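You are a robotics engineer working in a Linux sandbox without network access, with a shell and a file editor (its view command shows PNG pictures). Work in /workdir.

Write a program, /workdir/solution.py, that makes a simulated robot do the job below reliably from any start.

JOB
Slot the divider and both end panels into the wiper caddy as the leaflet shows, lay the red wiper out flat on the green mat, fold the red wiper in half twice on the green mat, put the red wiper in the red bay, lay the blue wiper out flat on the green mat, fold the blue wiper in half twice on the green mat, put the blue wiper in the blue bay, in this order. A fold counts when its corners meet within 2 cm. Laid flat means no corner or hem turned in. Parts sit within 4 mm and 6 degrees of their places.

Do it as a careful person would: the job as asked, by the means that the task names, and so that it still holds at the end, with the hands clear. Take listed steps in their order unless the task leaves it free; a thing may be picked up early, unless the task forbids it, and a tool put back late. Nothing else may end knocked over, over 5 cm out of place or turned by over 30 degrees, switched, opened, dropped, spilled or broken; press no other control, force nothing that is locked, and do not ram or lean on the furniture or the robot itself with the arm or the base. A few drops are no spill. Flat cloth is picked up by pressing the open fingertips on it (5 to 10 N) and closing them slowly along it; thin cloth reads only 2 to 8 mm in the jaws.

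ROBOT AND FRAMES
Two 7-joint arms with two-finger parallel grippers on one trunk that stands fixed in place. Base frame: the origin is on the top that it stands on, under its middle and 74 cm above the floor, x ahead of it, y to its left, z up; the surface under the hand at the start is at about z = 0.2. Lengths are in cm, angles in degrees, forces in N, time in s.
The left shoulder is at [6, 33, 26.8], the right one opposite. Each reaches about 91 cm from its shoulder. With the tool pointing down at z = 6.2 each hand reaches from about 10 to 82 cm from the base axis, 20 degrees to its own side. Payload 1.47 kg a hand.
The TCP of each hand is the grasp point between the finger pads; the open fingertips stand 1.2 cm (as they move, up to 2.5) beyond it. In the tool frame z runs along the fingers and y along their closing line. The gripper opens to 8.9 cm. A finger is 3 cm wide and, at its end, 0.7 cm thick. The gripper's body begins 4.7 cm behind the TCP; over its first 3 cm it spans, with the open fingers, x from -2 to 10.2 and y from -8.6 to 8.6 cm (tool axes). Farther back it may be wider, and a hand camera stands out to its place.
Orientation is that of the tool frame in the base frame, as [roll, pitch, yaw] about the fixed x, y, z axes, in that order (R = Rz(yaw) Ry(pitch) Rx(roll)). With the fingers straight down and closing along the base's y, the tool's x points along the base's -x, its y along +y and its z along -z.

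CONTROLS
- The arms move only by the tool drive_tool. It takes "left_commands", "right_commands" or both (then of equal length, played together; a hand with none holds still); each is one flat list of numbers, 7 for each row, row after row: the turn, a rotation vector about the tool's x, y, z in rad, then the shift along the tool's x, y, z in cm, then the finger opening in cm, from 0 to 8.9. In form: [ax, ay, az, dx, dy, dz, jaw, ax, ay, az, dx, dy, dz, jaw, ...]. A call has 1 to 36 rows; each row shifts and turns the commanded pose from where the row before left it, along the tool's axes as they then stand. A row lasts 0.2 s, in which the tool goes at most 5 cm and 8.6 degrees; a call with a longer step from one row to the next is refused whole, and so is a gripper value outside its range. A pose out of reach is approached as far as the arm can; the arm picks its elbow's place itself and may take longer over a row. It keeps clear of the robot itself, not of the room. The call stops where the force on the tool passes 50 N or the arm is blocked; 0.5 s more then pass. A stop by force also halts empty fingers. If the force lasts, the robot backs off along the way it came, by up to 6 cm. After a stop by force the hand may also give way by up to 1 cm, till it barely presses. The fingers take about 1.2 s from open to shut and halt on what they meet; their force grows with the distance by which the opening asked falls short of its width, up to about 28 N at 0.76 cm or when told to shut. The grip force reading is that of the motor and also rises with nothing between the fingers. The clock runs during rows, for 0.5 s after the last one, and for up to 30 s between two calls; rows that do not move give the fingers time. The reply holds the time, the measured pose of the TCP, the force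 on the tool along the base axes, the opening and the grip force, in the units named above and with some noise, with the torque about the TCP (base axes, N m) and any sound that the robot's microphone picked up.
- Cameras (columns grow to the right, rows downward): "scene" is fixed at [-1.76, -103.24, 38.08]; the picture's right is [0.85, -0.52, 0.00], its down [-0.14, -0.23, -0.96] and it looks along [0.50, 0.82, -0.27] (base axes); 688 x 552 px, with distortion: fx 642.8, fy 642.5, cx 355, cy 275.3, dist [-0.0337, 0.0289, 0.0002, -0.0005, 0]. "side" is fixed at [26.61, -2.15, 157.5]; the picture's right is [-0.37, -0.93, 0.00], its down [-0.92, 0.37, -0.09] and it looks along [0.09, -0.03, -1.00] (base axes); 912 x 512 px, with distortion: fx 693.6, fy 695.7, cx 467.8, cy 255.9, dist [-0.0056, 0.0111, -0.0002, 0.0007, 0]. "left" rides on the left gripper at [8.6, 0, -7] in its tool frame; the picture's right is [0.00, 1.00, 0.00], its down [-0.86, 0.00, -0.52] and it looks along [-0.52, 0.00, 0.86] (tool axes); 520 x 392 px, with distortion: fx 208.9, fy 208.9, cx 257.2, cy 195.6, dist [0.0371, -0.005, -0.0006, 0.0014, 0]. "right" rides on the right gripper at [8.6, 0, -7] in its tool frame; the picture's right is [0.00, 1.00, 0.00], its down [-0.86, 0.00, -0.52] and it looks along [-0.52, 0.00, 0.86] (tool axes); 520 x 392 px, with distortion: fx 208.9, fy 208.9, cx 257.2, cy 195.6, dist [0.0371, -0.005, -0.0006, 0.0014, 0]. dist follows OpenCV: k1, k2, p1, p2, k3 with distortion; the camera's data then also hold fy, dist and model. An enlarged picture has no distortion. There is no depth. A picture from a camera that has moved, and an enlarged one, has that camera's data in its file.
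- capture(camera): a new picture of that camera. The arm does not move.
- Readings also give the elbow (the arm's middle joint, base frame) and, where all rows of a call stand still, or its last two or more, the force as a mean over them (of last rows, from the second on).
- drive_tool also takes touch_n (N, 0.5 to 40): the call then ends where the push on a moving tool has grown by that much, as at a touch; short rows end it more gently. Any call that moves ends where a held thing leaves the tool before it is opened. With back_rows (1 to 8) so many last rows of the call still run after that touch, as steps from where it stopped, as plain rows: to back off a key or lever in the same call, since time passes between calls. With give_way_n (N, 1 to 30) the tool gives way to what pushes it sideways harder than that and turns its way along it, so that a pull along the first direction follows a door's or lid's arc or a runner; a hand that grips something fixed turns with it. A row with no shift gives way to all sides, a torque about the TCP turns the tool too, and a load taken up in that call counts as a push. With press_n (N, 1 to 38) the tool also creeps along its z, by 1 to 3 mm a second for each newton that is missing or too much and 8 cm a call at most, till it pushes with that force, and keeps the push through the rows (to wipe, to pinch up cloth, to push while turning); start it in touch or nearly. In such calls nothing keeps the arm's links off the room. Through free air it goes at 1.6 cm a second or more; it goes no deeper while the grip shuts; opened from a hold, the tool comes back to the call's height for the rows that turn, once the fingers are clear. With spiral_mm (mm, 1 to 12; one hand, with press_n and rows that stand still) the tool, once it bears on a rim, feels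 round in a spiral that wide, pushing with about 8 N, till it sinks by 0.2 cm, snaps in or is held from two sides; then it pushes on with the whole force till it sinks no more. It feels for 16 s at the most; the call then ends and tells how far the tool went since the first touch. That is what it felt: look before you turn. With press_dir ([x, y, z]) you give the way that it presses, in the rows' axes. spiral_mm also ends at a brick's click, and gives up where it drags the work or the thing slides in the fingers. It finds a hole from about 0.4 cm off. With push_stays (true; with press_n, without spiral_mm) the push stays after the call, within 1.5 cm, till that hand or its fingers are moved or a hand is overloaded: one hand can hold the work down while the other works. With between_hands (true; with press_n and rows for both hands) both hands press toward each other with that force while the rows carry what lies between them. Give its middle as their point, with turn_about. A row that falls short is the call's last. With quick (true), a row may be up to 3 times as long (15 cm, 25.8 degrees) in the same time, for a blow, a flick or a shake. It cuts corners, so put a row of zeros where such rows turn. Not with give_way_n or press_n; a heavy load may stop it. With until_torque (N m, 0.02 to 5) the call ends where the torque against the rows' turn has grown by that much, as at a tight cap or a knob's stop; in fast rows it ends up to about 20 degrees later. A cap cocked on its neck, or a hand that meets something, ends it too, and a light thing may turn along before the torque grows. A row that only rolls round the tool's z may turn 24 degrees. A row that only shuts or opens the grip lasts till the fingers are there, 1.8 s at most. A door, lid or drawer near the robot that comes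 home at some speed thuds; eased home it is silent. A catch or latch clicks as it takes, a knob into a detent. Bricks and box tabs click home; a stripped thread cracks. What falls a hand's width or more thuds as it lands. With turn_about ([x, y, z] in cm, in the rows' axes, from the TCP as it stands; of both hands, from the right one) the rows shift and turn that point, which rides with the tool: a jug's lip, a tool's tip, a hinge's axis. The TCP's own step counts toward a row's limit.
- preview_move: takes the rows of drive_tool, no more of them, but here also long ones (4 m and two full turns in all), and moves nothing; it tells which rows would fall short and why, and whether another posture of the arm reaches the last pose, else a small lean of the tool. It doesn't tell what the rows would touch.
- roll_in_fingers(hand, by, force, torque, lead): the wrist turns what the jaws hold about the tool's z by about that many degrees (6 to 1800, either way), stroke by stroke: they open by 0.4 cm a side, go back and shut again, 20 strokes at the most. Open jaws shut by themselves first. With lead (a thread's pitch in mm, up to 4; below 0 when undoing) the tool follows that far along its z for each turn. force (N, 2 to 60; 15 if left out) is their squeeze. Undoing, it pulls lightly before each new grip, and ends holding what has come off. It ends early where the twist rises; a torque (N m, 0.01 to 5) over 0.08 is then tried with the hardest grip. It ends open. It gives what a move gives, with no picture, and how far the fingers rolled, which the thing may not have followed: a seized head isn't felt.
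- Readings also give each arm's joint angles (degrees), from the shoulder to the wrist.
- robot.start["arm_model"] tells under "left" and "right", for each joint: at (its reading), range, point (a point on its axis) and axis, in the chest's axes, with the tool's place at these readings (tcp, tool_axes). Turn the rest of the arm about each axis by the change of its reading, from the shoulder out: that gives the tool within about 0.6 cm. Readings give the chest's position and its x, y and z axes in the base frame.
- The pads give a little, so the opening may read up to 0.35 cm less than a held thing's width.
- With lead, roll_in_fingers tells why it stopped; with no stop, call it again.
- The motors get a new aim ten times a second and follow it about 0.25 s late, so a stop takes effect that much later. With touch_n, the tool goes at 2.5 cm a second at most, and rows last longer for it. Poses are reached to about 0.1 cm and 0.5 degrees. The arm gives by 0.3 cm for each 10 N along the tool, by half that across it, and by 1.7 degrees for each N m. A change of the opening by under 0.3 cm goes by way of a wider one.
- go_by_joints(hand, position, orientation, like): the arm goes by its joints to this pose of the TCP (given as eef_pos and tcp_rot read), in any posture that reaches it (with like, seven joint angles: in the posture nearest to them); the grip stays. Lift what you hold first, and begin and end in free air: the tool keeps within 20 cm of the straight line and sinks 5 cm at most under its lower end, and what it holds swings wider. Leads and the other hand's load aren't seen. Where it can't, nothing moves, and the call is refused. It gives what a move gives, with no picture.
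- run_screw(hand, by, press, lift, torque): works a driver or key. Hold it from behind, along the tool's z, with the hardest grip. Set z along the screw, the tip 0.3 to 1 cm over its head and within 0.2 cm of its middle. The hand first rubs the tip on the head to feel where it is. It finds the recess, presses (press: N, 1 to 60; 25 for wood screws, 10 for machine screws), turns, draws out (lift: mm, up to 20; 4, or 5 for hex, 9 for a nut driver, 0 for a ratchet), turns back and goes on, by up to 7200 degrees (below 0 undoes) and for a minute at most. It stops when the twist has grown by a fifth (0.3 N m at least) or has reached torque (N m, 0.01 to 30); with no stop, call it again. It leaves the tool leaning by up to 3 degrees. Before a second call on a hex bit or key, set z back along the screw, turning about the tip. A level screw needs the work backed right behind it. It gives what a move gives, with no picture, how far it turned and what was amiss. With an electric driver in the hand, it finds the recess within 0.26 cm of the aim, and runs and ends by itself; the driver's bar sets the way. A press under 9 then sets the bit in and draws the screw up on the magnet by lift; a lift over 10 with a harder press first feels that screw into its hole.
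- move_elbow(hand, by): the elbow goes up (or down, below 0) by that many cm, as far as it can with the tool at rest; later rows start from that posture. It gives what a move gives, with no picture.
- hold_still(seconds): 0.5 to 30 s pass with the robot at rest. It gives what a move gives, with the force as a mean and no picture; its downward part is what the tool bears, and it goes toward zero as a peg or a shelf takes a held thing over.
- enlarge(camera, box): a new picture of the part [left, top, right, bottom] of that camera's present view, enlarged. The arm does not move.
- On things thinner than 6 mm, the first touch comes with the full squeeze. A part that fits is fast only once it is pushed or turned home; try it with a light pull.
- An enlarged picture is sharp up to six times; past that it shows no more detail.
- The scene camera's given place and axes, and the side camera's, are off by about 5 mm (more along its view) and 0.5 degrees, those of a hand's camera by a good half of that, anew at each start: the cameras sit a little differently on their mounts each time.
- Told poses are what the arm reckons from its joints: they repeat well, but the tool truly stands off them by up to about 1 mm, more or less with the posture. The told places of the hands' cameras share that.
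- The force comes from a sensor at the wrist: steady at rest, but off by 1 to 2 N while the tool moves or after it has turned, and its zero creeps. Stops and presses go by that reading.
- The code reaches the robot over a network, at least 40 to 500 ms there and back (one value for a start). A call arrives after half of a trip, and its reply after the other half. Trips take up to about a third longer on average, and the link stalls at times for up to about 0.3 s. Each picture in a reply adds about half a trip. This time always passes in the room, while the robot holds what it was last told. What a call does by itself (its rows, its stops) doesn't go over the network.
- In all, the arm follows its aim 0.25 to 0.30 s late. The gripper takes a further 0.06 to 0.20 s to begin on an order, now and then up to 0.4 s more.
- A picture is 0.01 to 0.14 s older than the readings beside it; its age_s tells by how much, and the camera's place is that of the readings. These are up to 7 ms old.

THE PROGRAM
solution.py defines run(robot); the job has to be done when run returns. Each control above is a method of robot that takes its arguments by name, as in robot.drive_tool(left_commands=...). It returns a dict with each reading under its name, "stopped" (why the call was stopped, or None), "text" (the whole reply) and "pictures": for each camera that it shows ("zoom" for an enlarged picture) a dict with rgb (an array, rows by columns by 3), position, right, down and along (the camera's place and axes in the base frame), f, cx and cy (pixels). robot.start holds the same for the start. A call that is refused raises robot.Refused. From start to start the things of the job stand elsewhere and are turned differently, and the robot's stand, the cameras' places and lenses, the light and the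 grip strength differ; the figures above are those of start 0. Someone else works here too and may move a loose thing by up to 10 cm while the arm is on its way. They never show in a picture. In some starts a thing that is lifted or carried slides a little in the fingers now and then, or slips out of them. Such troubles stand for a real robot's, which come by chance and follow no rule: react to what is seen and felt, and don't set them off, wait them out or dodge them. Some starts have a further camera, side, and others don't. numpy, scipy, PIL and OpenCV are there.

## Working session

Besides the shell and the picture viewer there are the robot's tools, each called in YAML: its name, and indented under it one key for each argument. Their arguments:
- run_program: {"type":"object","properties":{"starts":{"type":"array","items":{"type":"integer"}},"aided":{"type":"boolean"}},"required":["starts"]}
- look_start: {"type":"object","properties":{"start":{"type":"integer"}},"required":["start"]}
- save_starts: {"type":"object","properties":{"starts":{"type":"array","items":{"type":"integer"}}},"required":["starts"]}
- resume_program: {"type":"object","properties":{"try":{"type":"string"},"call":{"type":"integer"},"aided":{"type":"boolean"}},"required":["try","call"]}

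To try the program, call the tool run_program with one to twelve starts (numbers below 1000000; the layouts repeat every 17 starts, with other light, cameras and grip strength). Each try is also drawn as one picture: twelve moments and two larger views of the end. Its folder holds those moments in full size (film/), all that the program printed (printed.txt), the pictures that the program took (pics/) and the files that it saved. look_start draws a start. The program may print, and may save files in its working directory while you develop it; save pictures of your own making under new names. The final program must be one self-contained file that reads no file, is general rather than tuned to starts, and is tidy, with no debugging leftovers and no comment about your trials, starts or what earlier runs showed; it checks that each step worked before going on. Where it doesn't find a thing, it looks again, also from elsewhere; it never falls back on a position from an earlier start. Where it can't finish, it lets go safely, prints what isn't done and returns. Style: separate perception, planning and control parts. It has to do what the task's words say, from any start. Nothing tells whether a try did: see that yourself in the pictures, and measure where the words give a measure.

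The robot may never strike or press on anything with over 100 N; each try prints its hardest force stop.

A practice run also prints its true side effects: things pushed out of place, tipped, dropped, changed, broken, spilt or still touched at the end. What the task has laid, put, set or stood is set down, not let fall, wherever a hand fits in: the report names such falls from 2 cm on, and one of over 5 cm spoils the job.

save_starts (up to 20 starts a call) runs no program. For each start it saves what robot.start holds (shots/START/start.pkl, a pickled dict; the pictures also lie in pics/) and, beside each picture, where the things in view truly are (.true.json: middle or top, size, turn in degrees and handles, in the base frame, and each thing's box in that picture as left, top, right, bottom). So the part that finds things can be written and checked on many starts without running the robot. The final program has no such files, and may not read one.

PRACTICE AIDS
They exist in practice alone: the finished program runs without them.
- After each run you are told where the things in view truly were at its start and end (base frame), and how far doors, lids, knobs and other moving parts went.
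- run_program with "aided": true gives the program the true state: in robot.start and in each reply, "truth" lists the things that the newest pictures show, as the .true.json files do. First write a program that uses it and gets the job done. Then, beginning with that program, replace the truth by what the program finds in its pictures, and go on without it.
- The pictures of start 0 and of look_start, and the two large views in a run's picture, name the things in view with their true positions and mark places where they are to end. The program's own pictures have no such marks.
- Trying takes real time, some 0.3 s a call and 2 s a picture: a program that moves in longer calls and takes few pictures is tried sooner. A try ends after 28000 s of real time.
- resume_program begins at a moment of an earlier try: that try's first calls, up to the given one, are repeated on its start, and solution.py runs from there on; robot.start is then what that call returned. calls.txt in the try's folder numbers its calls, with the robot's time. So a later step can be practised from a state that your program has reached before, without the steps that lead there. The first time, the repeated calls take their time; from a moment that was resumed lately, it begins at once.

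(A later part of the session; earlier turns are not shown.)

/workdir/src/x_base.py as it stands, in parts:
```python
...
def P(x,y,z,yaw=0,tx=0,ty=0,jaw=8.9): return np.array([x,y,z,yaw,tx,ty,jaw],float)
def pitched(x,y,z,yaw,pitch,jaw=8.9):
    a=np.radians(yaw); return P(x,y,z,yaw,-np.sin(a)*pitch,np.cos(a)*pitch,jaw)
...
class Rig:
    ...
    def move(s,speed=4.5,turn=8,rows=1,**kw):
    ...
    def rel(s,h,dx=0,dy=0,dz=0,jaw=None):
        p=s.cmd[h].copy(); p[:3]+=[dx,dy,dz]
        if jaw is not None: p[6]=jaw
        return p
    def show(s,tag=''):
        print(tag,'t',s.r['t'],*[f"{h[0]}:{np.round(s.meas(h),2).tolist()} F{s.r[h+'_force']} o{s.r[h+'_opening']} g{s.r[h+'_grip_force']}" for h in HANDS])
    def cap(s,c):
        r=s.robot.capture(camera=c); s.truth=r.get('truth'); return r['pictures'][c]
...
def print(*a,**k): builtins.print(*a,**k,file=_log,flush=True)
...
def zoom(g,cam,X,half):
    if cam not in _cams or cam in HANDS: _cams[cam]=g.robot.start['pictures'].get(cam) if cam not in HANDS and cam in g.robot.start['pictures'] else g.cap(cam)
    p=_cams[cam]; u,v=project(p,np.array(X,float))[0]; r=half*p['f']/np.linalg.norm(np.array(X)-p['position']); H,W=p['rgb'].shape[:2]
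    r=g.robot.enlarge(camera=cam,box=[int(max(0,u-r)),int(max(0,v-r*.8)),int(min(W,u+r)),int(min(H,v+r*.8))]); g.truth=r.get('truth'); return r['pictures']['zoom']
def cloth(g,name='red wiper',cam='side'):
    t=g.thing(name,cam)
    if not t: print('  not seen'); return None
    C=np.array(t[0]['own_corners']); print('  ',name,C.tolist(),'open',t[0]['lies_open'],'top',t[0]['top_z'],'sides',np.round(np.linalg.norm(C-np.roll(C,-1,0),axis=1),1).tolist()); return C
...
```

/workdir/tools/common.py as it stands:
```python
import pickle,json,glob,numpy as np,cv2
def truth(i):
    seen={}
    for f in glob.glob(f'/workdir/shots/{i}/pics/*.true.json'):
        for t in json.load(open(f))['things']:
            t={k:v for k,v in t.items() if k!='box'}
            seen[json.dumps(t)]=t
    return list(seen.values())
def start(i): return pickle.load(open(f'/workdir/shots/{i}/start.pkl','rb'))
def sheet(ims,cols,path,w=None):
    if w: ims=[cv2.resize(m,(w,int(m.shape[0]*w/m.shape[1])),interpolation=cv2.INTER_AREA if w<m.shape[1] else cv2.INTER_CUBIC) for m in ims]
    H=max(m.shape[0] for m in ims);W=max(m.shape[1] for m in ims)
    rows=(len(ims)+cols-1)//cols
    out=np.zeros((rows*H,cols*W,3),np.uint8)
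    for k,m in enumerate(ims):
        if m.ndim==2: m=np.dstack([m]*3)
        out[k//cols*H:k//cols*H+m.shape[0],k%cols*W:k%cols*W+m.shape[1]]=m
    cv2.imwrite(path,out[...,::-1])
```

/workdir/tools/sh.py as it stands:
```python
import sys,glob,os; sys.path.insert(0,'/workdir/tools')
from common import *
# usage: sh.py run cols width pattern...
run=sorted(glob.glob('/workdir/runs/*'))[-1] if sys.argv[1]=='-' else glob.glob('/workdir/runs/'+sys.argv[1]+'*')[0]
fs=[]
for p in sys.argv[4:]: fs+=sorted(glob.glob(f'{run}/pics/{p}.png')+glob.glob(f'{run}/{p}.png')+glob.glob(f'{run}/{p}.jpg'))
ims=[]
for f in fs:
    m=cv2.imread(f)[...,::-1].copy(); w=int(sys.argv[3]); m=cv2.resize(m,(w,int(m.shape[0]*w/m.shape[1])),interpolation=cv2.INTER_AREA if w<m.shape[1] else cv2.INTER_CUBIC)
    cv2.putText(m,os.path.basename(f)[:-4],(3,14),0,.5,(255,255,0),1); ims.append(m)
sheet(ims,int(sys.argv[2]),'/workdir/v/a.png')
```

View /workdir/v/a.png

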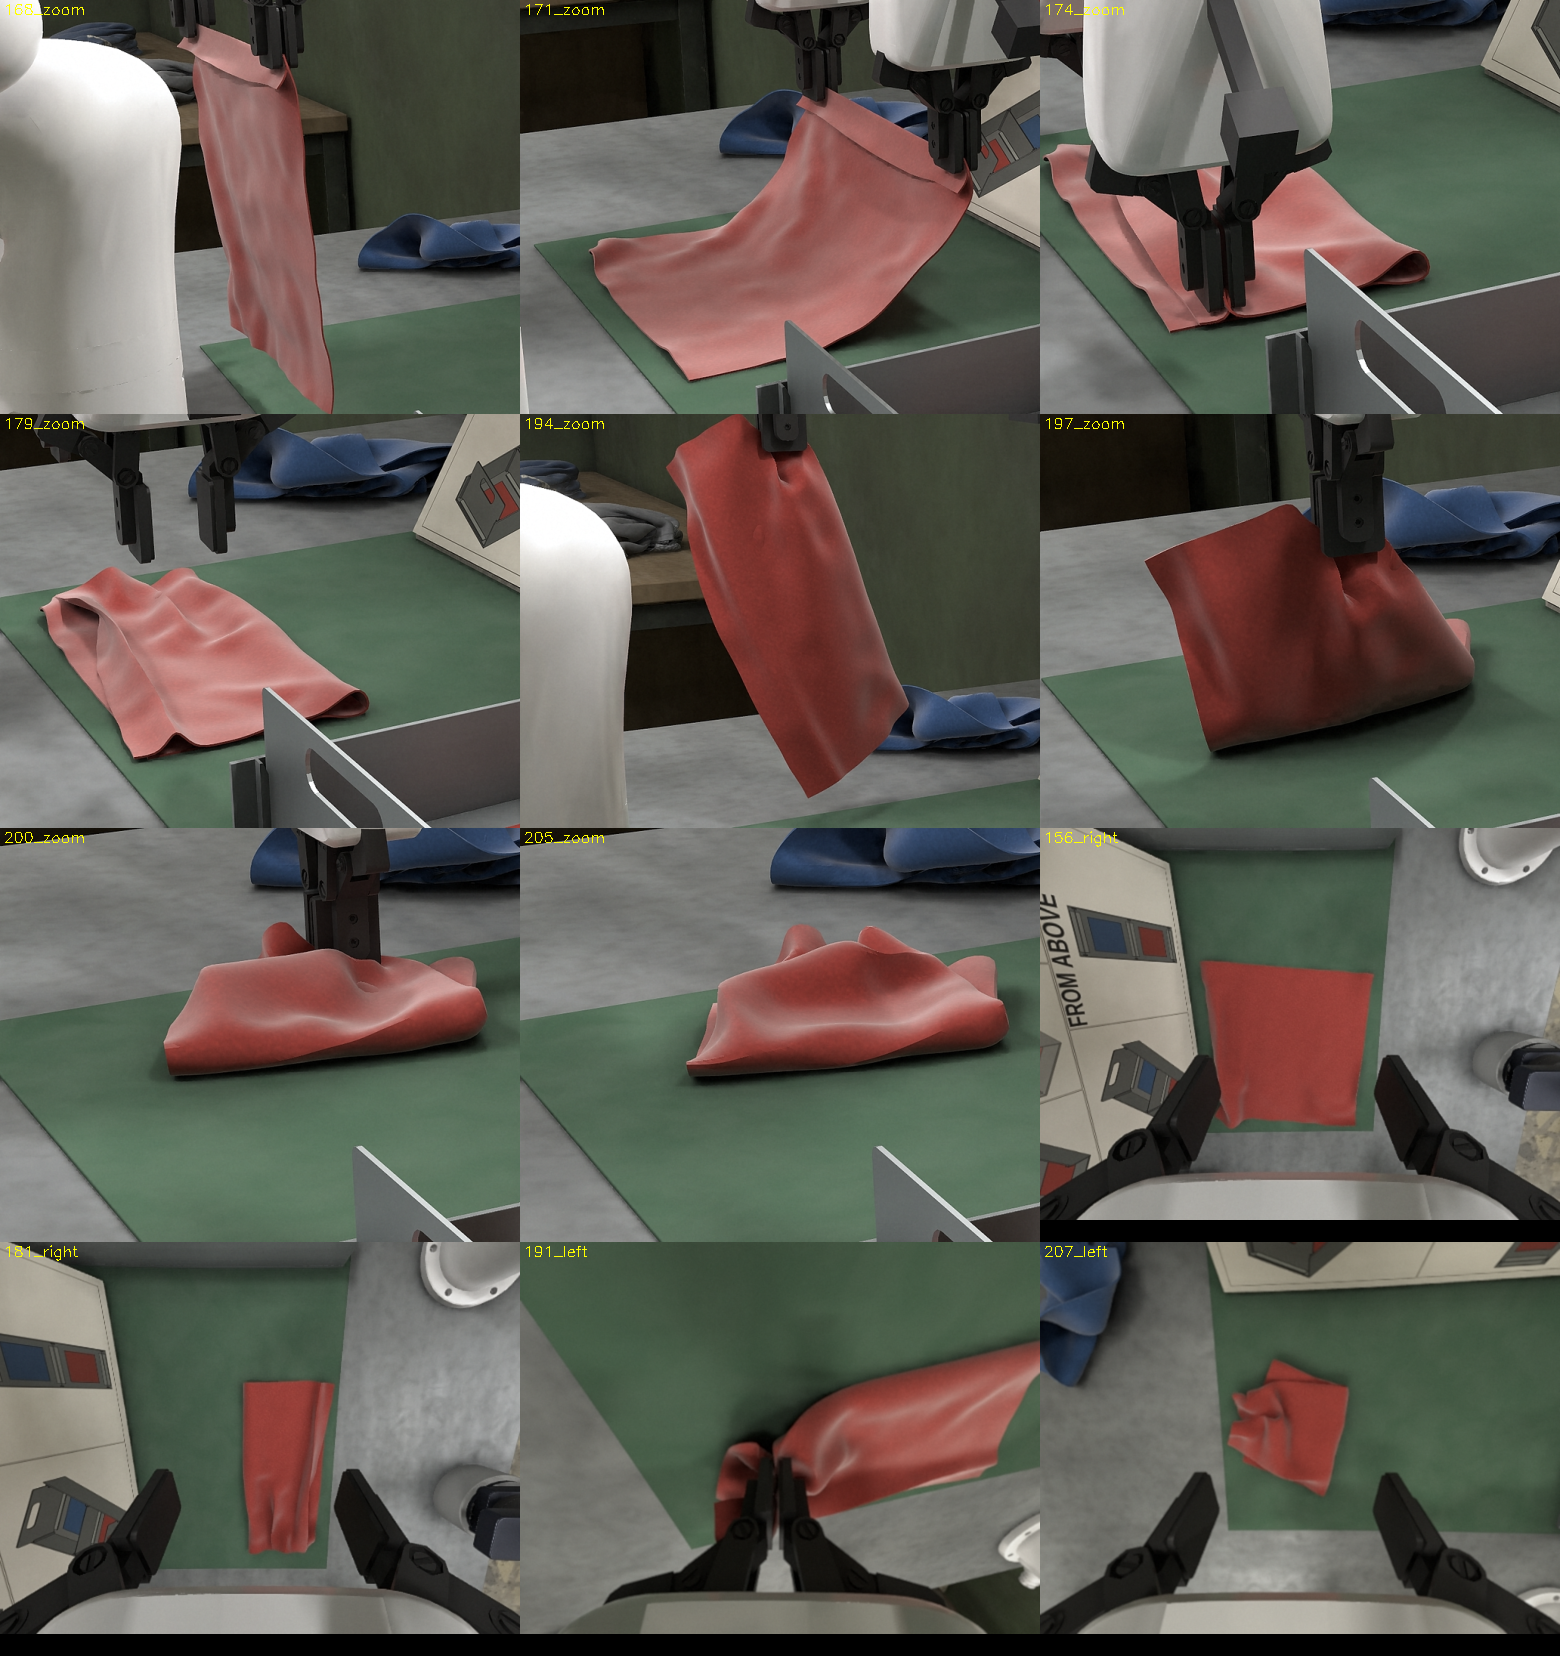

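```bash
cd /workdir && sed -n 126,160p runs/014_start0/calls.txt | cut -c1-100 | tr '\n' ';' && cat >> src/x_base.py <<'EOF'
def edge_pose(p,m,yaw,c,z,roll,jaw):
    t=np.array([m[1],-m[0]])*roll; q=p+m*(c-2.45*np.sin(np.radians(roll)))
    return P(*q,z,yaw,*t,jaw=jaw)
def stagger(g,E,w=5.5,gap=.3,s=2.0,back=2.0,r0=-3,r1=2,r2=4,F=6,n=8,look=None):
    A=lambda c,z,roll,jaw:{h:edge_pose(*E[h],c,g.cmd[h][2] if z is None else z,roll,jaw) for h in E}
    c0=w/2-gap
    g.move(**A(c0,5.5,r0,w),speed=3,rows=3); g.move(**A(c0,2.9,r0,w),rows=3)
    g.move(**{h:g.rel(h) for h in E},rows=3,press_n=F)
    if s: g.move(**A(c0+s,None,r0,w),rows=5,press_n=F)
    if r1!=r0: g.move(**A(c0+s,None,r1,w),rows=4,press_n=F)
    g.show(' pressed')
    if look: look()
    g.move(**A(c0+s+w/2-back,None,r2,0),rows=n,press_n=F); g.show(' shut')
    return c0+s+w/2-back
EOF
cat > exp/e12.py <<'EOF'
def run(robot):
    g=Rig(robot); un=lambda v:v/np.linalg.norm(v); h='right'
    g.move(right=P(30,-15,14,-360))
    for kw in (dict(),dict(w=4.5,s=1.5,back=1.5),dict(w=5,s=0,back=0,gap=1,r0=2.5,r1=2.5,r2=6),dict(w=7,s=2.5,back=2.5,r1=2,r2=3)):
        C=cloth(g)[:,:2]; e=un(C[0]+C[1]-C[2]-C[3]); m=np.array([e[1],-e[0]]); b=(C[2]+C[3])/2+6*m; print('TRIAL',kw)
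        yaw=-360+np.degrees(np.arctan2(m[1],m[0]))
        c=stagger(g,{h:(b,e,yaw)},look=lambda:(g.cap(h),robot.enlarge(camera=h,box=[150,130,370,296])),**kw)
        g.move(right=edge_pose(b,e,yaw,c+1.5,9,0,0),speed=1.5); g.show(' lift'); zoom(g,'scene',[*b,4],10); cloth(g)
        g.move(right=edge_pose(b,e,yaw,c,3.3,0,0),speed=1.5); g.move(right=g.rel(h),rows=3,press_n=4)
        g.move(right=edge_pose(b,e,yaw,c-2,g.cmd[h][2],2,4),rows=8,press_n=4); g.move(right=g.rel(h,dz=8)); zoom(g,'scene',[*b,2],10)
    cloth(g)
EOF
cat src/x_base.py exp/e12.py > solution.py
```

```text
126 166.8 s drive_tool;127 166.8 s capture;128 166.9 s capture;129 169.4 s drive_tool;130 170.9 s drive_tool;131 171.9 s drive_tool;132 173.1 s drive_tool;133 178.7 s drive_tool;134 182.7 s drive_tool;135 183.9 s drive_tool;136 183.9 s capture;137 184.1 s capture;138 184.2 s enlarge;139 189.0 s drive_tool;140 189.1 s capture;141 189.2 s enlarge;142 193.0 s drive_tool;143 193.0 s capture;144 193.1 s enlarge;145 196.3 s drive_tool;146 197.7 s drive_tool;147 197.7 s capture;148 197.8 s enlarge;149 200.4 s drive_tool;150 200.5 s capture;151 203.9 s drive_tool;152 205.9 s drive_tool;153 207.0 s drive_tool;154 208.2 s drive_tool;155 209.4 s drive_tool;156 211.6 s drive_tool;157 212.8 s drive_tool;158 212.8 s capture;159 212.9 s capture;160 216.9 s drive_tool;
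```

resume_program:
  try: "014_start0"
  call: 150
  aided: true

```text
start 0: the program ran to its end; ended at 256 s after 69 calls; force stops 0; side effects: none; picture: runs/015_start0/film.png
truly, at the start (base frame, cm): caddy end panel middle [24.2, -4.3, 4.5], turned -141.0 degrees; caddy divider middle [24.1, -22.2, 2.7], turned 8.0 degrees; caddy end panel middle [41.3, -18.9, 4.5], turned -111.0 degrees; red wiper middle [25.8, 26.7, 1.8], its own corners [[33.6, 17.7, 0.1], [29.2, 27.1, 0.1], [24.3, 36.8, 0.1], [23.5, 18.6, 0.6]], 24% lying open; green mat top [47.3, -19.0, 0.2], turned 90.0 degrees; red bay top [32.6, -41.0, 0.6], turned 90.0 degrees; blue wiper middle [53.6, 26.9, 1.7], its own corners [[60.3, 21.1, 0.1], [55.9, 27.6, 0.1], [44.2, 37.1, 0.1], [54.5, 22.0, 2.5]], 24% lying open; blue bay top [50.4, -41.0, 0.6], turned 90.0 degrees; wiper caddy leaflet middle [61.0, -8.4, 13.5], turned -91.0 degrees; wiper caddy middle [41.5, -41.0, 3.0], turned -90.0 degrees
truly, at the end (base frame, cm): caddy end panel middle [23.7, -40.9, 4.9], turned -90.0 degrees; caddy divider middle [41.5, -41.0, 3.1], turned 90.0 degrees; caddy end panel middle [59.3, -41.0, 4.9], turned 90.0 degrees; red wiper middle [28.6, -3.8, 0.7], its own corners [[27.5, 9.2, 0.5], [25.2, 9.0, 0.3], [22.6, -17.1, 0.3], [21.5, -17.3, 0.3]], 45% lying open; green mat top [47.3, -19.0, 0.2], turned 90.0 degrees; red bay top [32.6, -41.0, 0.6], turned 90.0 degrees; blue wiper middle [53.6, 26.9, 1.7], its own corners [[60.3, 21.1, 0.1], [55.9, 27.6, 0.1], [44.2, 37.1, 0.1], [54.5, 22.0, 2.5]], 24% lying open; blue bay top [50.4, -41.0, 0.6], turned 90.0 degrees; wiper caddy middle [41.5, -41.0, 3.0], turned -90.0 degrees; wiper caddy leaflet middle [61.8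, -8.5, 13.5], turned -88.0 degrees
```

```bash
cd /workdir && sed -E 's/l:\[.*r:/r:/' $(ls -d runs/* | tail -1)/log.txt | cut -c1-200; python tools/sh.py - 3 520 '*zoom*'
```

```text
   red wiper [[27.6, 9.4, 0.5], [25.2, 9.0, 0.3], [22.6, -17.1, 0.3], [21.9, -17.1, 0.4]] open 0.44 top 2.8 sides [2.4, 26.2, 0.7, 27.1]
TRIAL {}
   ! 205.2 ["right hand out of reach, approached as far as the arm can: row 3 (row 3: the arm would meet the robot's body; short by 1.4 cm and 2.0 degrees)"]
   ! 206.0 ["right hand out of reach, approached as far as the arm can: row 1 (row 1: the arm would meet the robot's body; short by 1.1 cm and 0.0 degrees)"]
   ! 207.9 ["right hand out of reach, approached as far as the arm can: row 1 (row 1: the arm would meet the robot's body; short by 0.3 cm and 0.0 degrees)"]
   ! 208.7 ["right hand out of reach, approached as far as the arm can: row 1 (row 1: the arm would meet the robot's body; short by 0.1 cm and 0.0 degrees)"]
 pressed t 208.7 r:[28.78, -15.11, 5.77, -367.9, -1.95, 0.47] F[0.0, -0.2, -0.1] o5.51 g0.1
 shut t 211.1 r:[28.97, -13.05, 5.53, -368.8, 4.25, -0.66] F[0.2, -0.3, 0.2] o0.0 g20.1
   ! 211.9 ["right hand out of reach, approached as far as the arm can: row 1 (row 1: the arm would meet the robot's body; short by 1.1 cm and 1.0 degrees)"]
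 lift t 211.9 r:[28.98, -12.9, 5.75, -368.79, 3.6, -0.96] F[-0.2, -0.1, -0.1] o0.0 g20.0
   red wiper [[27.6, 9.4, 0.5], [25.2, 9.0, 0.3], [22.6, -17.1, 0.3], [21.9, -17.1, 0.4]] open 0.44 top 2.8 sides [2.4, 26.2, 0.7, 27.1]
   ! 213.0 ["right hand out of reach, approached as far as the arm can: row 1 (row 1: the arm would meet the robot's body; short by 1.2 cm and 2.0 degrees)"]
   ! 216.3 ["right hand out of reach, approached as far as the arm can: row 8 (row 8: the arm would meet the robot's body; short by 0.1 cm and 0.0 degrees)"]
   red wiper [[27.6, 9.4, 0.5], [25.2, 9.0, 0.3], [22.6, -17.1, 0.3], [21.9, -17.1, 0.4]] open 0.44 top 2.8 sides [2.4, 26.2, 0.7, 27.1]
TRIAL {'w': 4.5, 's': 1.5, 'back': 1.5}
   ! 219.2 ["right hand out of reach, approached as far as the arm can: row 2 (row 2: the arm would meet the robot's body; short by 2.1 cm and 2.0 degrees)"]
   ! 220.6 ["right hand out of reach, approached as far as the arm can: row 1 (row 1: the arm would meet the robot's body; short by 1.1 cm and 1.0 degrees)"]
   ! 222.5 ["right hand out of reach, approached as far as the arm can: row 1 (row 1: the arm would meet the robot's body; short by 0.2 cm and 0.0 degrees)"]
 pressed t 223.9 r:[28.72, -14.7, 7.05, -368.91, 2.12, -0.03] F[0.1, -0.1, 0.0] o4.48 g0.0
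 shut t 226.3 r:[28.78, -13.98, 5.84, -369.01, 3.69, -0.38] F[0.0, 0.0, 0.0] o0.0 g21.2
   ! 227.1 ["right hand out of reach, approached as far as the arm can: row 1 (row 1: the arm would meet the robot's body; short by 1.2 cm and 1.0 degrees)"]
 lift t 227.1 r:[28.78, -13.99, 5.85, -369.01, 3.69, -0.38] F[-0.1, -0.1, 0.0] o0.0 g20.6
   red wiper [[27.6, 9.4, 0.5], [25.2, 9.0, 0.3], [22.6, -17.1, 0.3], [21.9, -17.1, 0.4]] open 0.44 top 2.8 sides [2.4, 26.2, 0.7, 27.1]
   ! 228.3 ["right hand out of reach, approached as far as the arm can: row 2 (row 2: the arm would meet the robot's body; short by 0.6 cm and 1.0 degrees)"]
   ! 231.1 ["right hand out of reach, approached as far as the arm can: row 5 (row 5: the arm would meet the robot's body; short by 0.2 cm and 0.0 degrees)"]
   red wiper [[27.5, 9.2, 0.5], [25.2, 9.0, 0.3], [22.6, -17.1, 0.3], [21.5, -17.3, 0.3]] open 0.45 top 2.8 sides [2.3, 26.2, 1.1, 27.2]
TRIAL {'w': 5, 's': 0, 'back': 0, 'gap': 1, 'r0': 2.5, 'r1': 2.5, 'r2': 6}
   ! 233.4 ["right hand out of reach, approached as far as the arm can: row 3 (row 3: the arm would meet the robot's body; short by 1.9 cm and 0.0 degrees)"]
   ! 234.2 ["right hand out of reach, approached as far as the arm can: row 1 (row 1: the arm would meet the robot's body; short by 1.5 cm and 0.0 degrees)"]
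   ! 235.0 ["right hand out of reach, approached as far as the arm can: row 1 (row 1: the arm would meet the robot's body; short by 0.0 cm and 0.0 degrees)"]
 pressed t 235.0 r:[28.37, -16.18, 7.36, -369.2, 2.3, -0.17] F[-0.2, -0.1, 0.1] o4.97 g0.2
   ! 236.8 ["right hand out of reach, approached as far as the arm can: row 5 (row 5: the arm would meet the robot's body; short by 0.1 cm and 0.0 degrees)"]
 shut t 236.8 r:[28.47, -15.22, 7.12, -369.3, 4.33, -0.81] F[-0.2, -0.2, -0.2] o1.92 g0.0
   ! 238.3 ["right hand out of reach, approached as far as the arm can: row 2 (row 2: the arm would meet the robot's body; short by 0.8 cm and 1.0 degrees)"]
 lift t 238.3 r:[28.66, -14.18, 7.9, -369.3, 2.76, -0.45] F[0.1, -0.4, -0.3] o0.0 g21.1
   red wiper [[27.5, 9.2, 0.5], [25.2, 9.0, 0.3], [22.6, -17.1, 0.3], [21.5, -17.3, 0.3]] open 0.45 top 2.8 sides [2.3, 26.2, 1.1, 27.2]
   ! 239.3 ["right hand out of reach, approached as far as the arm can: row 1 (row 1: the arm would meet the robot's body; short by 1.2 cm and 1.0 degrees)"]
   ! 242.3 ["right hand out of reach, approached as far as the arm can: row 6 (row 6: the arm would meet the robot's body; short by 0.1 cm and 0.0 degrees)"]
   red wiper [[27.5, 9.2, 0.5], [25.2, 9.0, 0.3], [22.6, -17.1, 0.3], [21.5, -17.3, 0.3]] open 0.45 top 2.8 sides [2.3, 26.2, 1.1, 27.2]
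TRIAL {'w': 7, 's': 2.5, 'back': 2.5, 'r1': 2, 'r2': 3}
   ! 244.4 ["right hand out of reach, approached as far as the arm can: row 2 (row 2: the arm would meet the robot's body; short by 1.7 cm and 1.0 degrees)"]
   ! 245.7 ["right hand out of reach, approached as far as the arm can: row 1 (row 1: the arm would meet the robot's body; short by 3.0 cm and 1.0 degrees)"]
   ! 246.5 ["right hand out of reach, approached as far as the arm can: row 1 (row 1: the arm would meet the robot's body; short by 0.0 cm and 0.0 degrees)"]
   ! 247.3 ["right hand out of reach, approached as far as the arm can: row 1 (row 1: the arm would meet the robot's body; short by 0.5 cm and 1.0 degrees)"]
   ! 248.1 ["right hand out of reach, approached as far as the arm can: row 1 (row 1: the arm would meet the robot's body; short by 0.7 cm and 0.0 degrees)"]
 pressed t 248.1 r:[28.37, -15.25, 11.55, -369.1, 0.39, -0.06] F[0.2, 0.0, -0.1] o6.99 g0.1
   ! 249.6 ["right hand out of reach, approached as far as the arm can: row 1 (row 1: the arm would meet the robot's body; short by 0.4 cm and 0.0 degrees)"]
 shut t 249.6 r:[28.39, -15.16, 11.56, -369.1, 0.39, -0.06] F[-0.3, 0.0, 0.3] o6.13 g0.0
   ! 250.9 ["right hand out of reach, approached as far as the arm can: row 1 (row 1: the arm would meet the robot's body; short by 1.4 cm and 0.0 degrees)"]
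 lift t 250.9 r:[28.38, -15.18, 11.57, -369.1, 0.31, 0.05] F[-0.1, -0.2, 0.0] o0.0 g19.8
   red wiper [[27.5, 9.2, 0.5], [25.2, 9.0, 0.3], [22.6, -17.1, 0.3], [21.5, -17.3, 0.3]] open 0.45 top 2.8 sides [2.3, 26.2, 1.1, 27.2]
   ! 251.9 ["right hand out of reach, approached as far as the arm can: row 1 (row 1: the arm would meet the robot's body; short by 1.3 cm and 0.0 degrees)"]
   ! 252.8 ['stops so far: 1', "stopped in row 2 (right hand): the arm was blocked (arm near the robot's body); the commanded pose is now the measured one"]
   ! 254.5 ["right hand out of reach, approached as far as the arm can: row 2 (row 2: the arm would meet the robot's body; short by 0.1 cm and 0.0 degrees)", 'stops so far: 1']
   ! 255.5 ['stops so far: 1']
   red wiper [[27.5, 9.2, 0.5], [25.2, 9.0, 0.3], [22.6, -17.1, 0.3], [21.5, -17.3, 0.3]] open 0.45 top 2.8 sides [2.3, 26.2, 1.1, 27.2]
```

View /workdir/v/a.png

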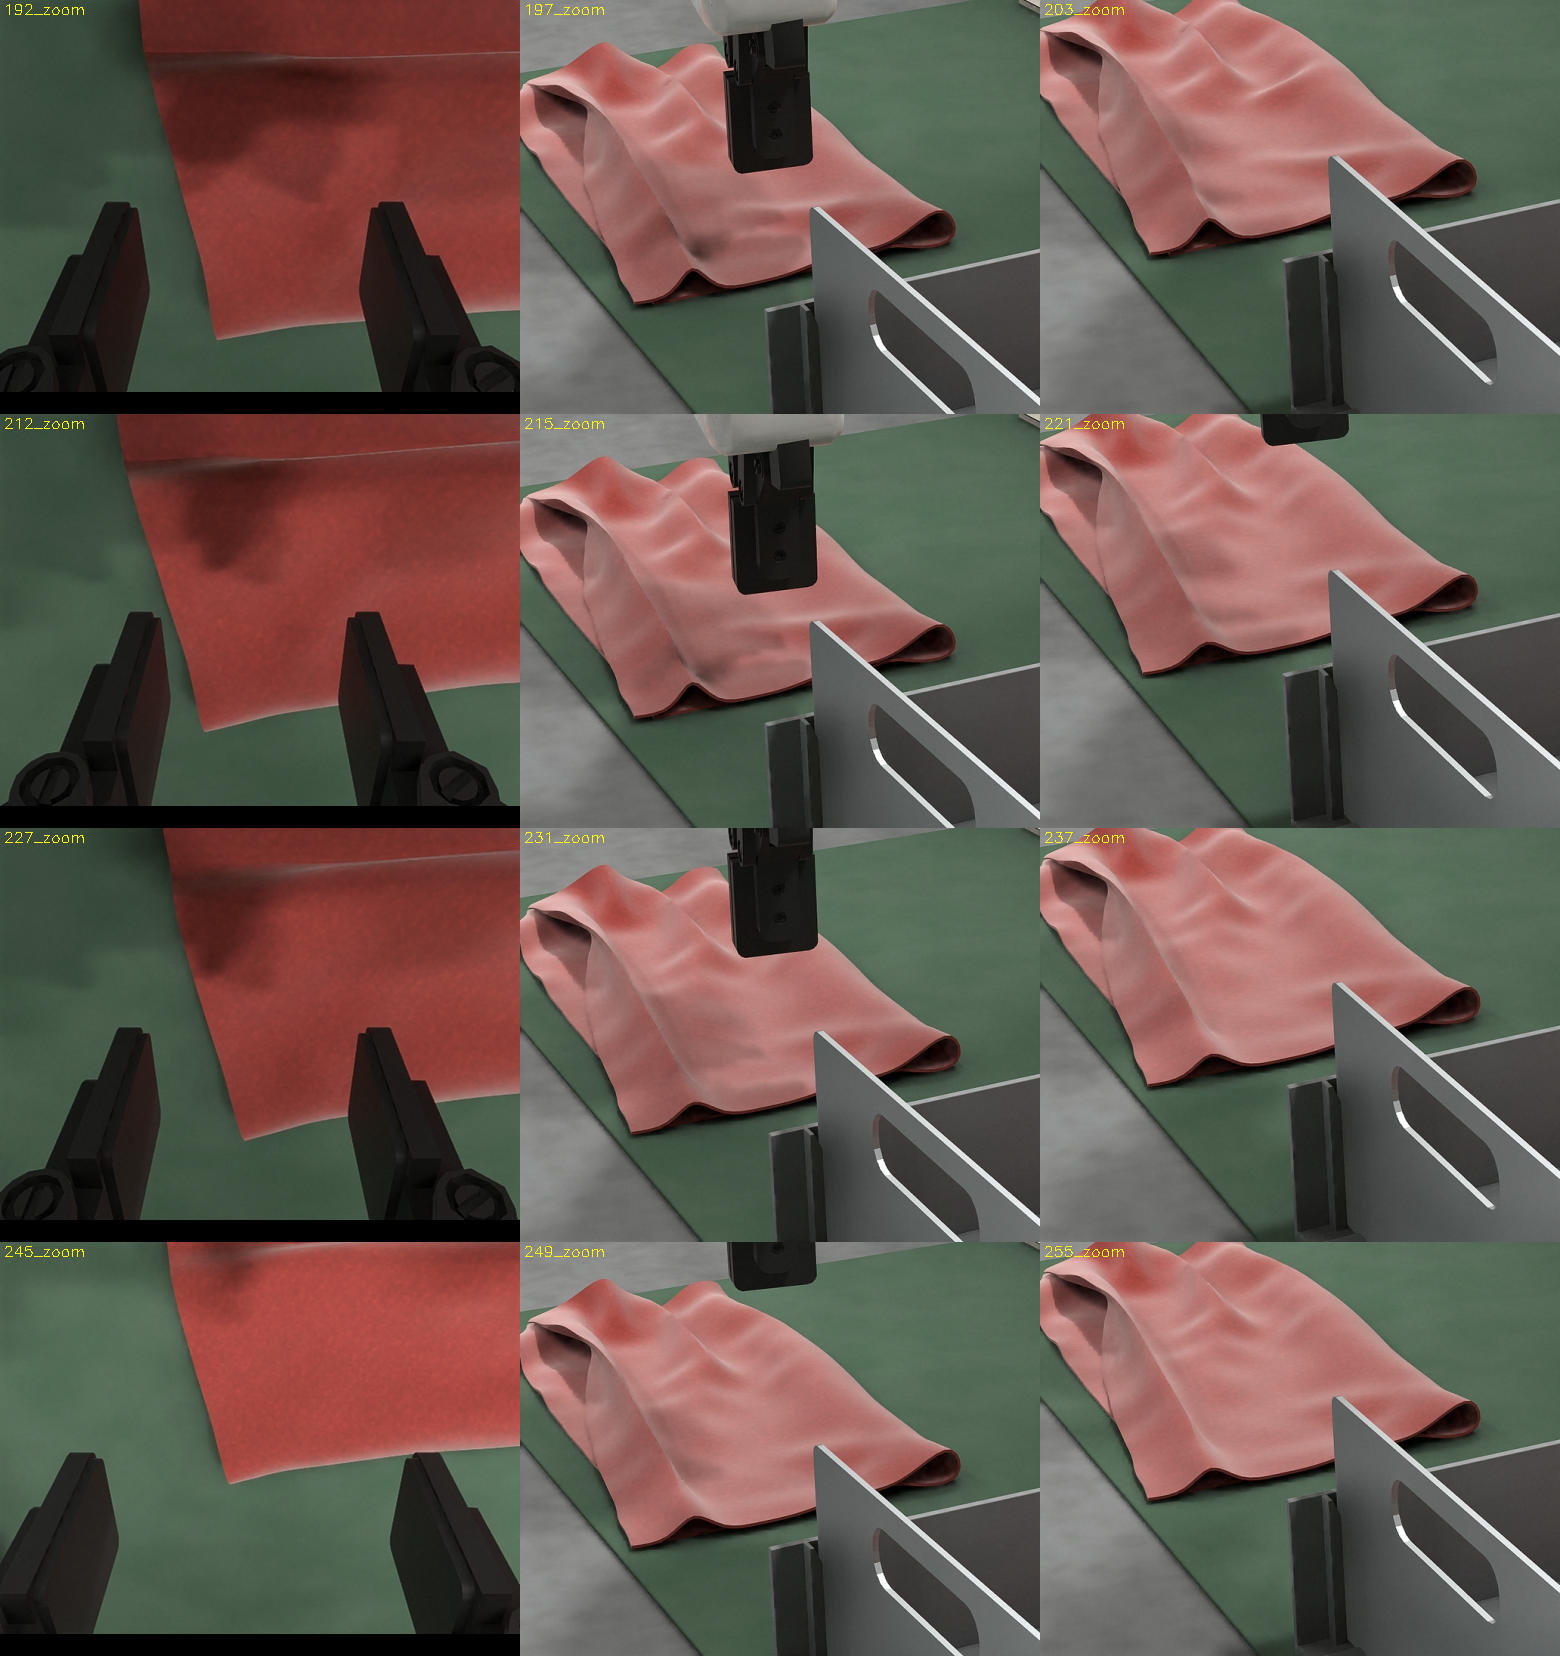

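```bash
cd /workdir && sed -i 's/P(30,-15,14,-360)/P(30,-15,14,-180)/; s/yaw=-360+/yaw=-180+/' exp/e12.py && cat src/x_base.py exp/e12.py > solution.py
```

```text
(no output)
```

resume_program:
  try: "014_start0"
  call: 150
  aided: true

```text
start 0: the program ran to its end; ended at 271 s after 69 calls; force stops 0; side effects: none; picture: runs/016_start0/film.png
truly, at the start (base frame, cm): caddy end panel middle [24.2, -4.3, 4.5], turned -141.0 degrees; caddy divider middle [24.1, -22.2, 2.7], turned 8.0 degrees; caddy end panel middle [41.3, -18.9, 4.5], turned -111.0 degrees; red wiper middle [25.8, 26.7, 1.8], its own corners [[33.6, 17.7, 0.1], [29.2, 27.1, 0.1], [24.3, 36.8, 0.1], [23.5, 18.6, 0.6]], 24% lying open; green mat top [47.3, -19.0, 0.2], turned 90.0 degrees; red bay top [32.6, -41.0, 0.6], turned 90.0 degrees; blue wiper middle [53.6, 26.9, 1.7], its own corners [[60.3, 21.1, 0.1], [55.9, 27.6, 0.1], [44.2, 37.1, 0.1], [54.5, 22.0, 2.5]], 24% lying open; blue bay top [50.4, -41.0, 0.6], turned 90.0 degrees; wiper caddy leaflet middle [61.0, -8.4, 13.5], turned -91.0 degrees; wiper caddy middle [41.5, -41.0, 3.0], turned -90.0 degrees
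truly, at the end (base frame, cm): caddy end panel middle [23.7, -40.9, 4.9], turned -90.0 degrees; caddy divider middle [41.5, -41.0, 3.1], turned 90.0 degrees; caddy end panel middle [59.3, -41.0, 4.9], turned 90.0 degrees; red wiper middle [28.9, -4.0, 1.0], its own corners [[27.6, 8.7, 0.6], [25.1, 8.9, 0.3], [26.2, -17.2, 0.4], [26.1, -17.3, 0.3]], 39% lying open; green mat top [47.3, -19.0, 0.2], turned 90.0 degrees; red bay top [32.6, -41.0, 0.6], turned 90.0 degrees; blue wiper middle [53.6, 26.9, 1.7], its own corners [[60.3, 21.1, 0.1], [55.9, 27.6, 0.1], [44.2, 37.1, 0.1], [54.5, 22.0, 2.5]], 24% lying open; blue bay top [50.4, -41.0, 0.6], turned 90.0 degrees; wiper caddy leaflet middle [61.8, -8.5, 13.5], turned -88.0 degrees; wiper caddy middle [41.5, -41.0, 3.0], turned -90.0 degrees
```

```bash
cd /workdir && sed -E 's/l:\[.*r:/r:/' $(ls -d runs/* | tail -1)/log.txt | cut -c1-200 | head -40; python tools/sh.py - 3 440 '*zoom*'
```

```text
   red wiper [[27.6, 9.4, 0.5], [25.2, 9.0, 0.3], [22.6, -17.1, 0.3], [21.9, -17.1, 0.4]] open 0.44 top 2.8 sides [2.4, 26.2, 0.7, 27.1]
TRIAL {}
 pressed t 211.4 r:[28.85, -13.74, 2.48, -189.0, 1.3, -0.1] F[-3.3, -3.1, 9.7] o5.56 g2.4
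 shut t 214.3 r:[28.95, -13.08, 2.88, -188.79, 4.12, -0.84] F[-0.8, -5.0, 8.4] o0.59 g19.7
 lift t 215.9 r:[29.23, -11.39, 8.74, -189.0, 0.3, -0.05] F[-0.1, -0.2, 0.2] o0.35 g27.9
   red wiper [[27.7, 9.4, 0.5], [25.2, 9.0, 0.3], [26.0, -13.7, 6.3], [25.0, -15.3, 5.7]] open 0.37 top 8.6 sides [2.5, 23.5, 2.0, 25.4]
   red wiper [[27.7, 8.9, 0.5], [25.2, 9.0, 0.3], [25.2, -15.2, 0.3], [24.3, -17.1, 0.3]] open 0.41 top 3.1 sides [2.5, 24.2, 2.1, 26.2]
TRIAL {'w': 4.5, 's': 1.5, 'back': 1.5}
 pressed t 229.6 r:[30.99, -13.16, 2.73, -183.7, 1.49, -0.2] F[-1.4, -2.8, 8.4] o4.56 g2.5
 shut t 232.0 r:[31.04, -12.53, 2.89, -183.8, 4.68, -0.41] F[-0.4, -2.2, 5.8] o0.43 g8.9
 lift t 233.6 r:[31.08, -10.89, 8.92, -184.0, 0.0, 0.0] F[-0.2, 0.3, -0.5] o0.43 g8.9
   red wiper [[27.6, 8.8, 0.5], [25.2, 9.0, 0.3], [26.5, -14.3, 7.6], [25.5, -16.1, 6.2]] open 0.35 top 9.4 sides [2.4, 24.5, 2.5, 25.6]
   red wiper [[27.6, 8.8, 0.5], [25.2, 9.0, 0.3], [27.2, -15.9, 0.3], [25.3, -16.9, 0.3]] open 0.4 top 3.4 sides [2.4, 25.0, 2.1, 25.8]
TRIAL {'w': 5, 's': 0, 'back': 0, 'gap': 1, 'r0': 2.5, 'r1': 2.5, 'r2': 6}
 pressed t 244.0 r:[32.26, -15.1, 2.58, -180.7, 2.1, 0.07] F[-2.5, -3.0, 9.5] o5.08 g2.3
 shut t 246.3 r:[32.3, -12.77, 2.82, -180.21, 6.5, 0.08] F[0.1, -3.3, 3.8] o0.59 g15.9
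 lift t 248.0 r:[32.24, -10.85, 8.92, -180.2, -0.1, -0.1] F[-0.4, -0.1, 0.0] o0.49 g27.4
   red wiper [[27.6, 8.8, 0.5], [25.2, 9.0, 0.3], [26.1, -14.2, 6.1], [25.9, -16.2, 3.9]] open 0.35 top 9.2 sides [2.4, 23.9, 3.0, 25.3]
   red wiper [[27.6, 8.8, 0.5], [25.2, 9.0, 0.3], [25.7, -17.1, 0.8], [25.5, -17.1, 0.3]] open 0.39 top 3.4 sides [2.4, 26.1, 0.5, 26.0]
TRIAL {'w': 7, 's': 2.5, 'back': 2.5, 'r1': 2, 'r2': 3}
 pressed t 260.9 r:[31.76, -11.64, 2.14, -181.9, 1.6, 0.05] F[-2.0, -2.0, 8.7] o7.07 g2.3
 shut t 263.4 r:[31.82, -10.54, 2.83, -181.6, 3.5, -0.2] F[-0.9, 0.8, 5.3] o0.51 g12.2
 lift t 265.1 r:[31.8, -9.29, 8.78, -182.0, 0.0, 0.0] F[-0.2, 0.2, -0.1] o0.43 g27.9
   red wiper [[27.6, 8.7, 0.6], [25.1, 8.9, 0.3], [28.0, -13.9, 6.8], [27.3, -15.7, 6.0]] open 0.33 top 9.9 sides [2.5, 23.9, 2.1, 25.0]
   red wiper [[27.6, 8.7, 0.6], [25.1, 8.9, 0.3], [26.2, -17.2, 0.4], [26.1, -17.3, 0.3]] open 0.39 top 3.4 sides [2.5, 26.1, 0.2, 26.0]
```

View /workdir/v/a.png

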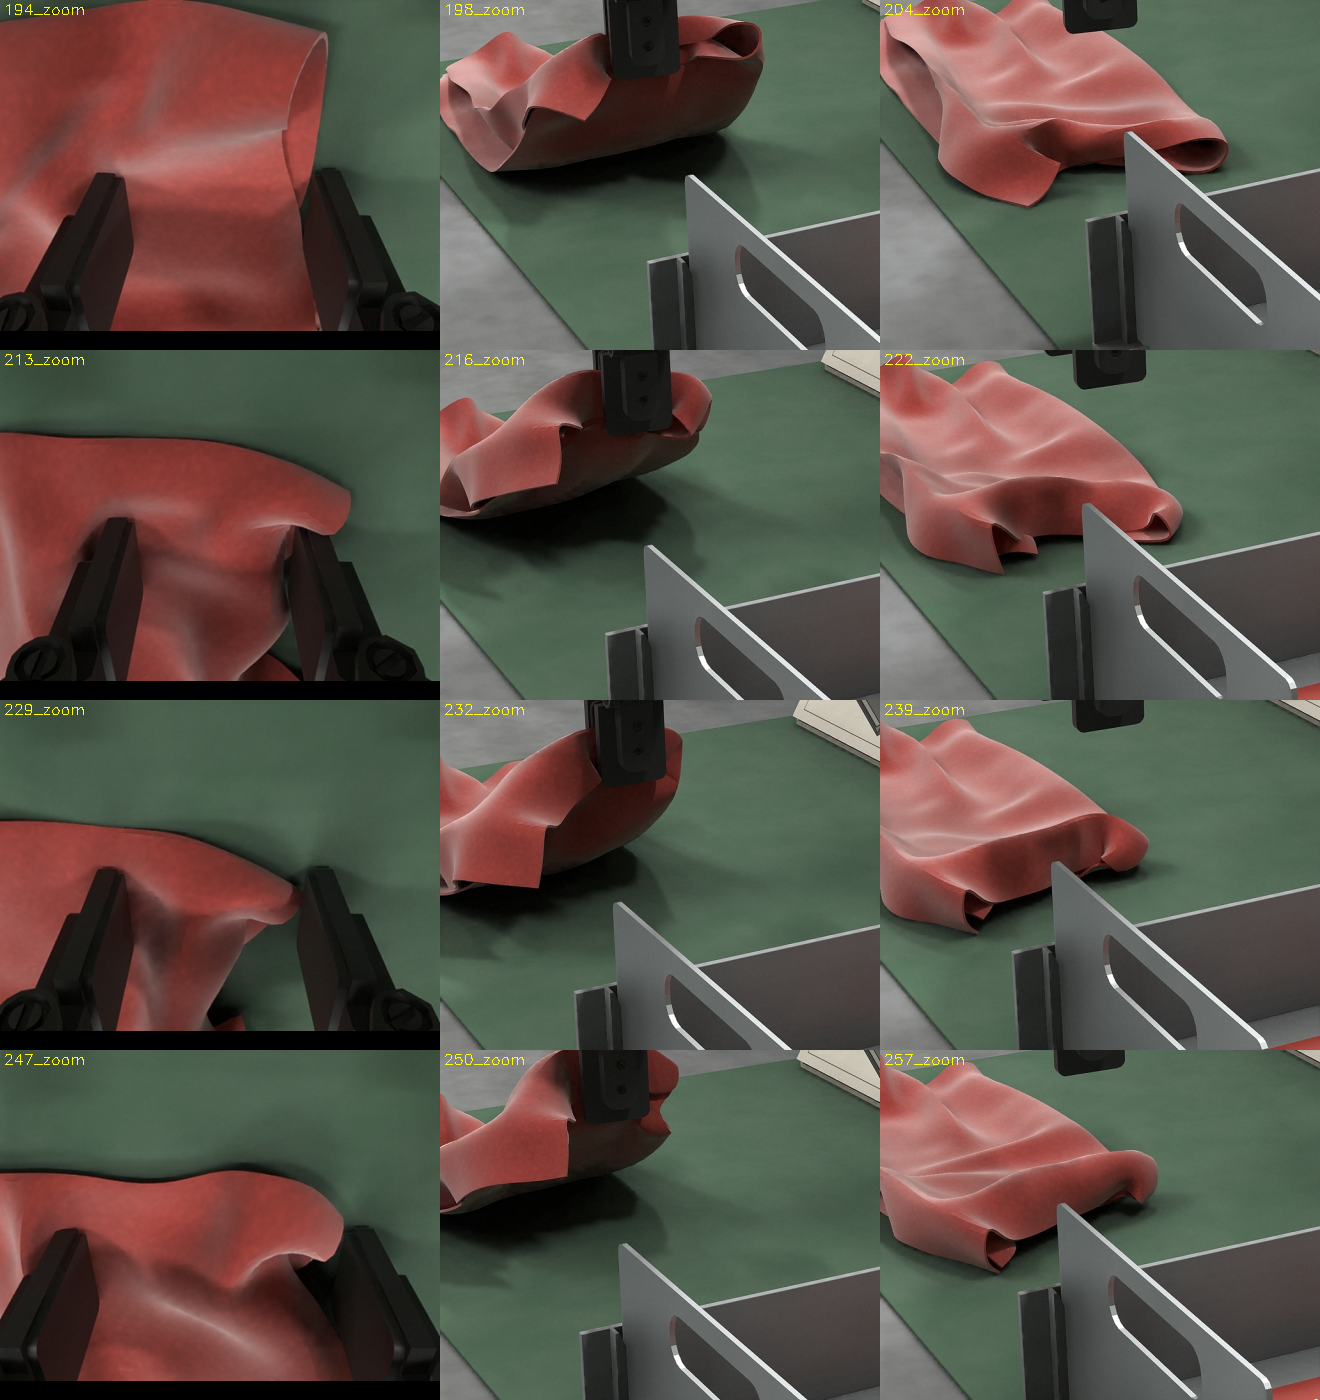

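```bash
cd /workdir && cat >> src/x_base.py <<'EOF'
un=lambda v:v/np.linalg.norm(v)
def grab(g,poses,w=3,z=2.9,F=7,n=6,pre=None):
    g.move(**{h:P(*p[:2],z+2.5,*p[2:],jaw=w) for h,p in poses.items()},speed=3,rows=3)
    g.move(**{h:P(*p[:2],z,*p[2:],jaw=w) for h,p in poses.items()},rows=3)
    g.move(**{h:g.rel(h) for h in poses},rows=3,press_n=F)
    if pre: g.move(**{h:g.rel(h,*pre[h]) for h in poses},rows=4,press_n=F)
    g.move(**{h:g.rel(h,jaw=0,dx=.02) for h in poses},rows=n,press_n=F); g.show('shut')
def taut(g,F=2,d=2):
    u=un(g.cmd['left'][:3]-g.cmd['right'][:3])
    g.move(left=g.rel('left',*(d*u)),right=g.rel('right',*(-d*u)),speed=.3,touch_n=F); g.show('taut')
    return np.linalg.norm(g.cmd['left'][:3]-g.cmd['right'][:3])/2
EOF
cat > exp/e13.py <<'EOF'
def run(robot):
    g=Rig(robot); C=cloth(g)[:,:2]; Y={'left':270,'right':-270}; S={'left':1,'right':-1}; yc=-3
    e=un(C[0]-C[3]); m=un(C[1]+C[2]-C[0]-C[3])
    src={'left':C[0]-.8*e+2.0*m,'right':C[3]+.8*e+2.0*m}
    g.move(**{h:P(*src[h],12,Y[h],jaw=2.4) for h in Y})
    grab(g,{h:(*src[h],Y[h]) for h in Y},w=2.4,pre={h:(*(S[h]*.4*e),0) for h in Y})
    d=np.linalg.norm(g.cmd['left'][:2]-g.cmd['right'][:2])/2
    path=lambda pts:{h:[P(x,yc+S[h]*d,z,Y[h],jaw=0) for x,z in pts] for h in Y}
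    g.move(**path([(32,14),(44,30),(50,30)]),speed=2.5); d=taut(g)-.15; cloth(g,cam='scene'); zoom(g,'scene',[48,-3,16],20)
    g.move(**path([(50,27.5),(47,25.5),(43,23),(29,8),(25.5,4.5),(24.5,3.2)]),speed=1.5); cloth(g)
    g.move(**{h:g.rel(h) for h in Y},rows=3,press_n=3)
    g.move(**{h:g.rel(h,dx=-1.2,jaw=2.4) for h in Y},rows=5,press_n=3); g.move(**{h:g.rel(h,dz=8) for h in Y}); C=cloth(g)[:,:2]; zoom(g,'scene',[37,-3,2],18)
    # midline fold
    e=un(C[0]+C[1]-C[2]-C[3]); src={'left':(C[0]+C[1])/2-1.0*e,'right':(C[3]+C[2])/2+1.0*e}
    grab(g,{h:(*src[h],Y[h]) for h in Y},w=3)
    d=np.linalg.norm(src['left']-src['right'])/2
    g.move(**path([(38,10),(40,18),(47,18)]),speed=2); d=taut(g)-.1; cloth(g,cam='scene'); zoom(g,'scene',[46,-3,10],16)
    g.move(**path([(47,14.5),(44,13.5),(38,11),(31,5),(29.5,3.6)]),speed=1.2); cloth(g)
    g.move(**{h:g.rel(h,jaw=2) for h in Y},rows=4); g.move(**{h:g.rel(h,dz=10) for h in Y}); C=cloth(g)[:,:2]; zoom(g,'scene',[37,-3,2],16)
    g.move(left=P(30,30,25,200),right=pitched(36,-10,20,-270,20)); g.cap('right')
    # one-hand centre pinch
    h='right'; e=un(C[0]+C[1]-C[2]-C[3]); m=np.array([e[1],-e[0]]); b=C.mean(0)-m*11.2; yaw=-180+np.degrees(np.arctan2(m[1],m[0]))
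    g.move(right=P(*b,10,yaw,jaw=6)); g.cap(h); grab(g,{h:(*b,yaw)},w=6,z=2.6,n=10)
    g.move(right=g.rel(h,dz=4),speed=1.5); cloth(g); zoom(g,'scene',[36,-3,4],14); g.cap(h)
    g.move(right=P(b[0]+3,-3,24,yaw,jaw=0),speed=1.5); cloth(g,cam='scene'); zoom(g,'scene',[*b,14],14); g.cap(h)
    g.move(right=[P(b[0]+3,y,z,yaw,jaw=0) for y,z in ((6,23),(6,18),(2,16),(-4,12),(-11,6),(-13,4))],speed=1.2)
    g.move(right=g.rel(h,jaw=3),rows=4); g.move(right=g.rel(h,dz=10)); cloth(g); zoom(g,'scene',[36,-6,2],12)
    g.move(right=pitched(36,-6,16,-180,20)); g.cap(h)
EOF
cat src/x_base.py exp/e13.py > solution.py
```

```text
(no output)
```

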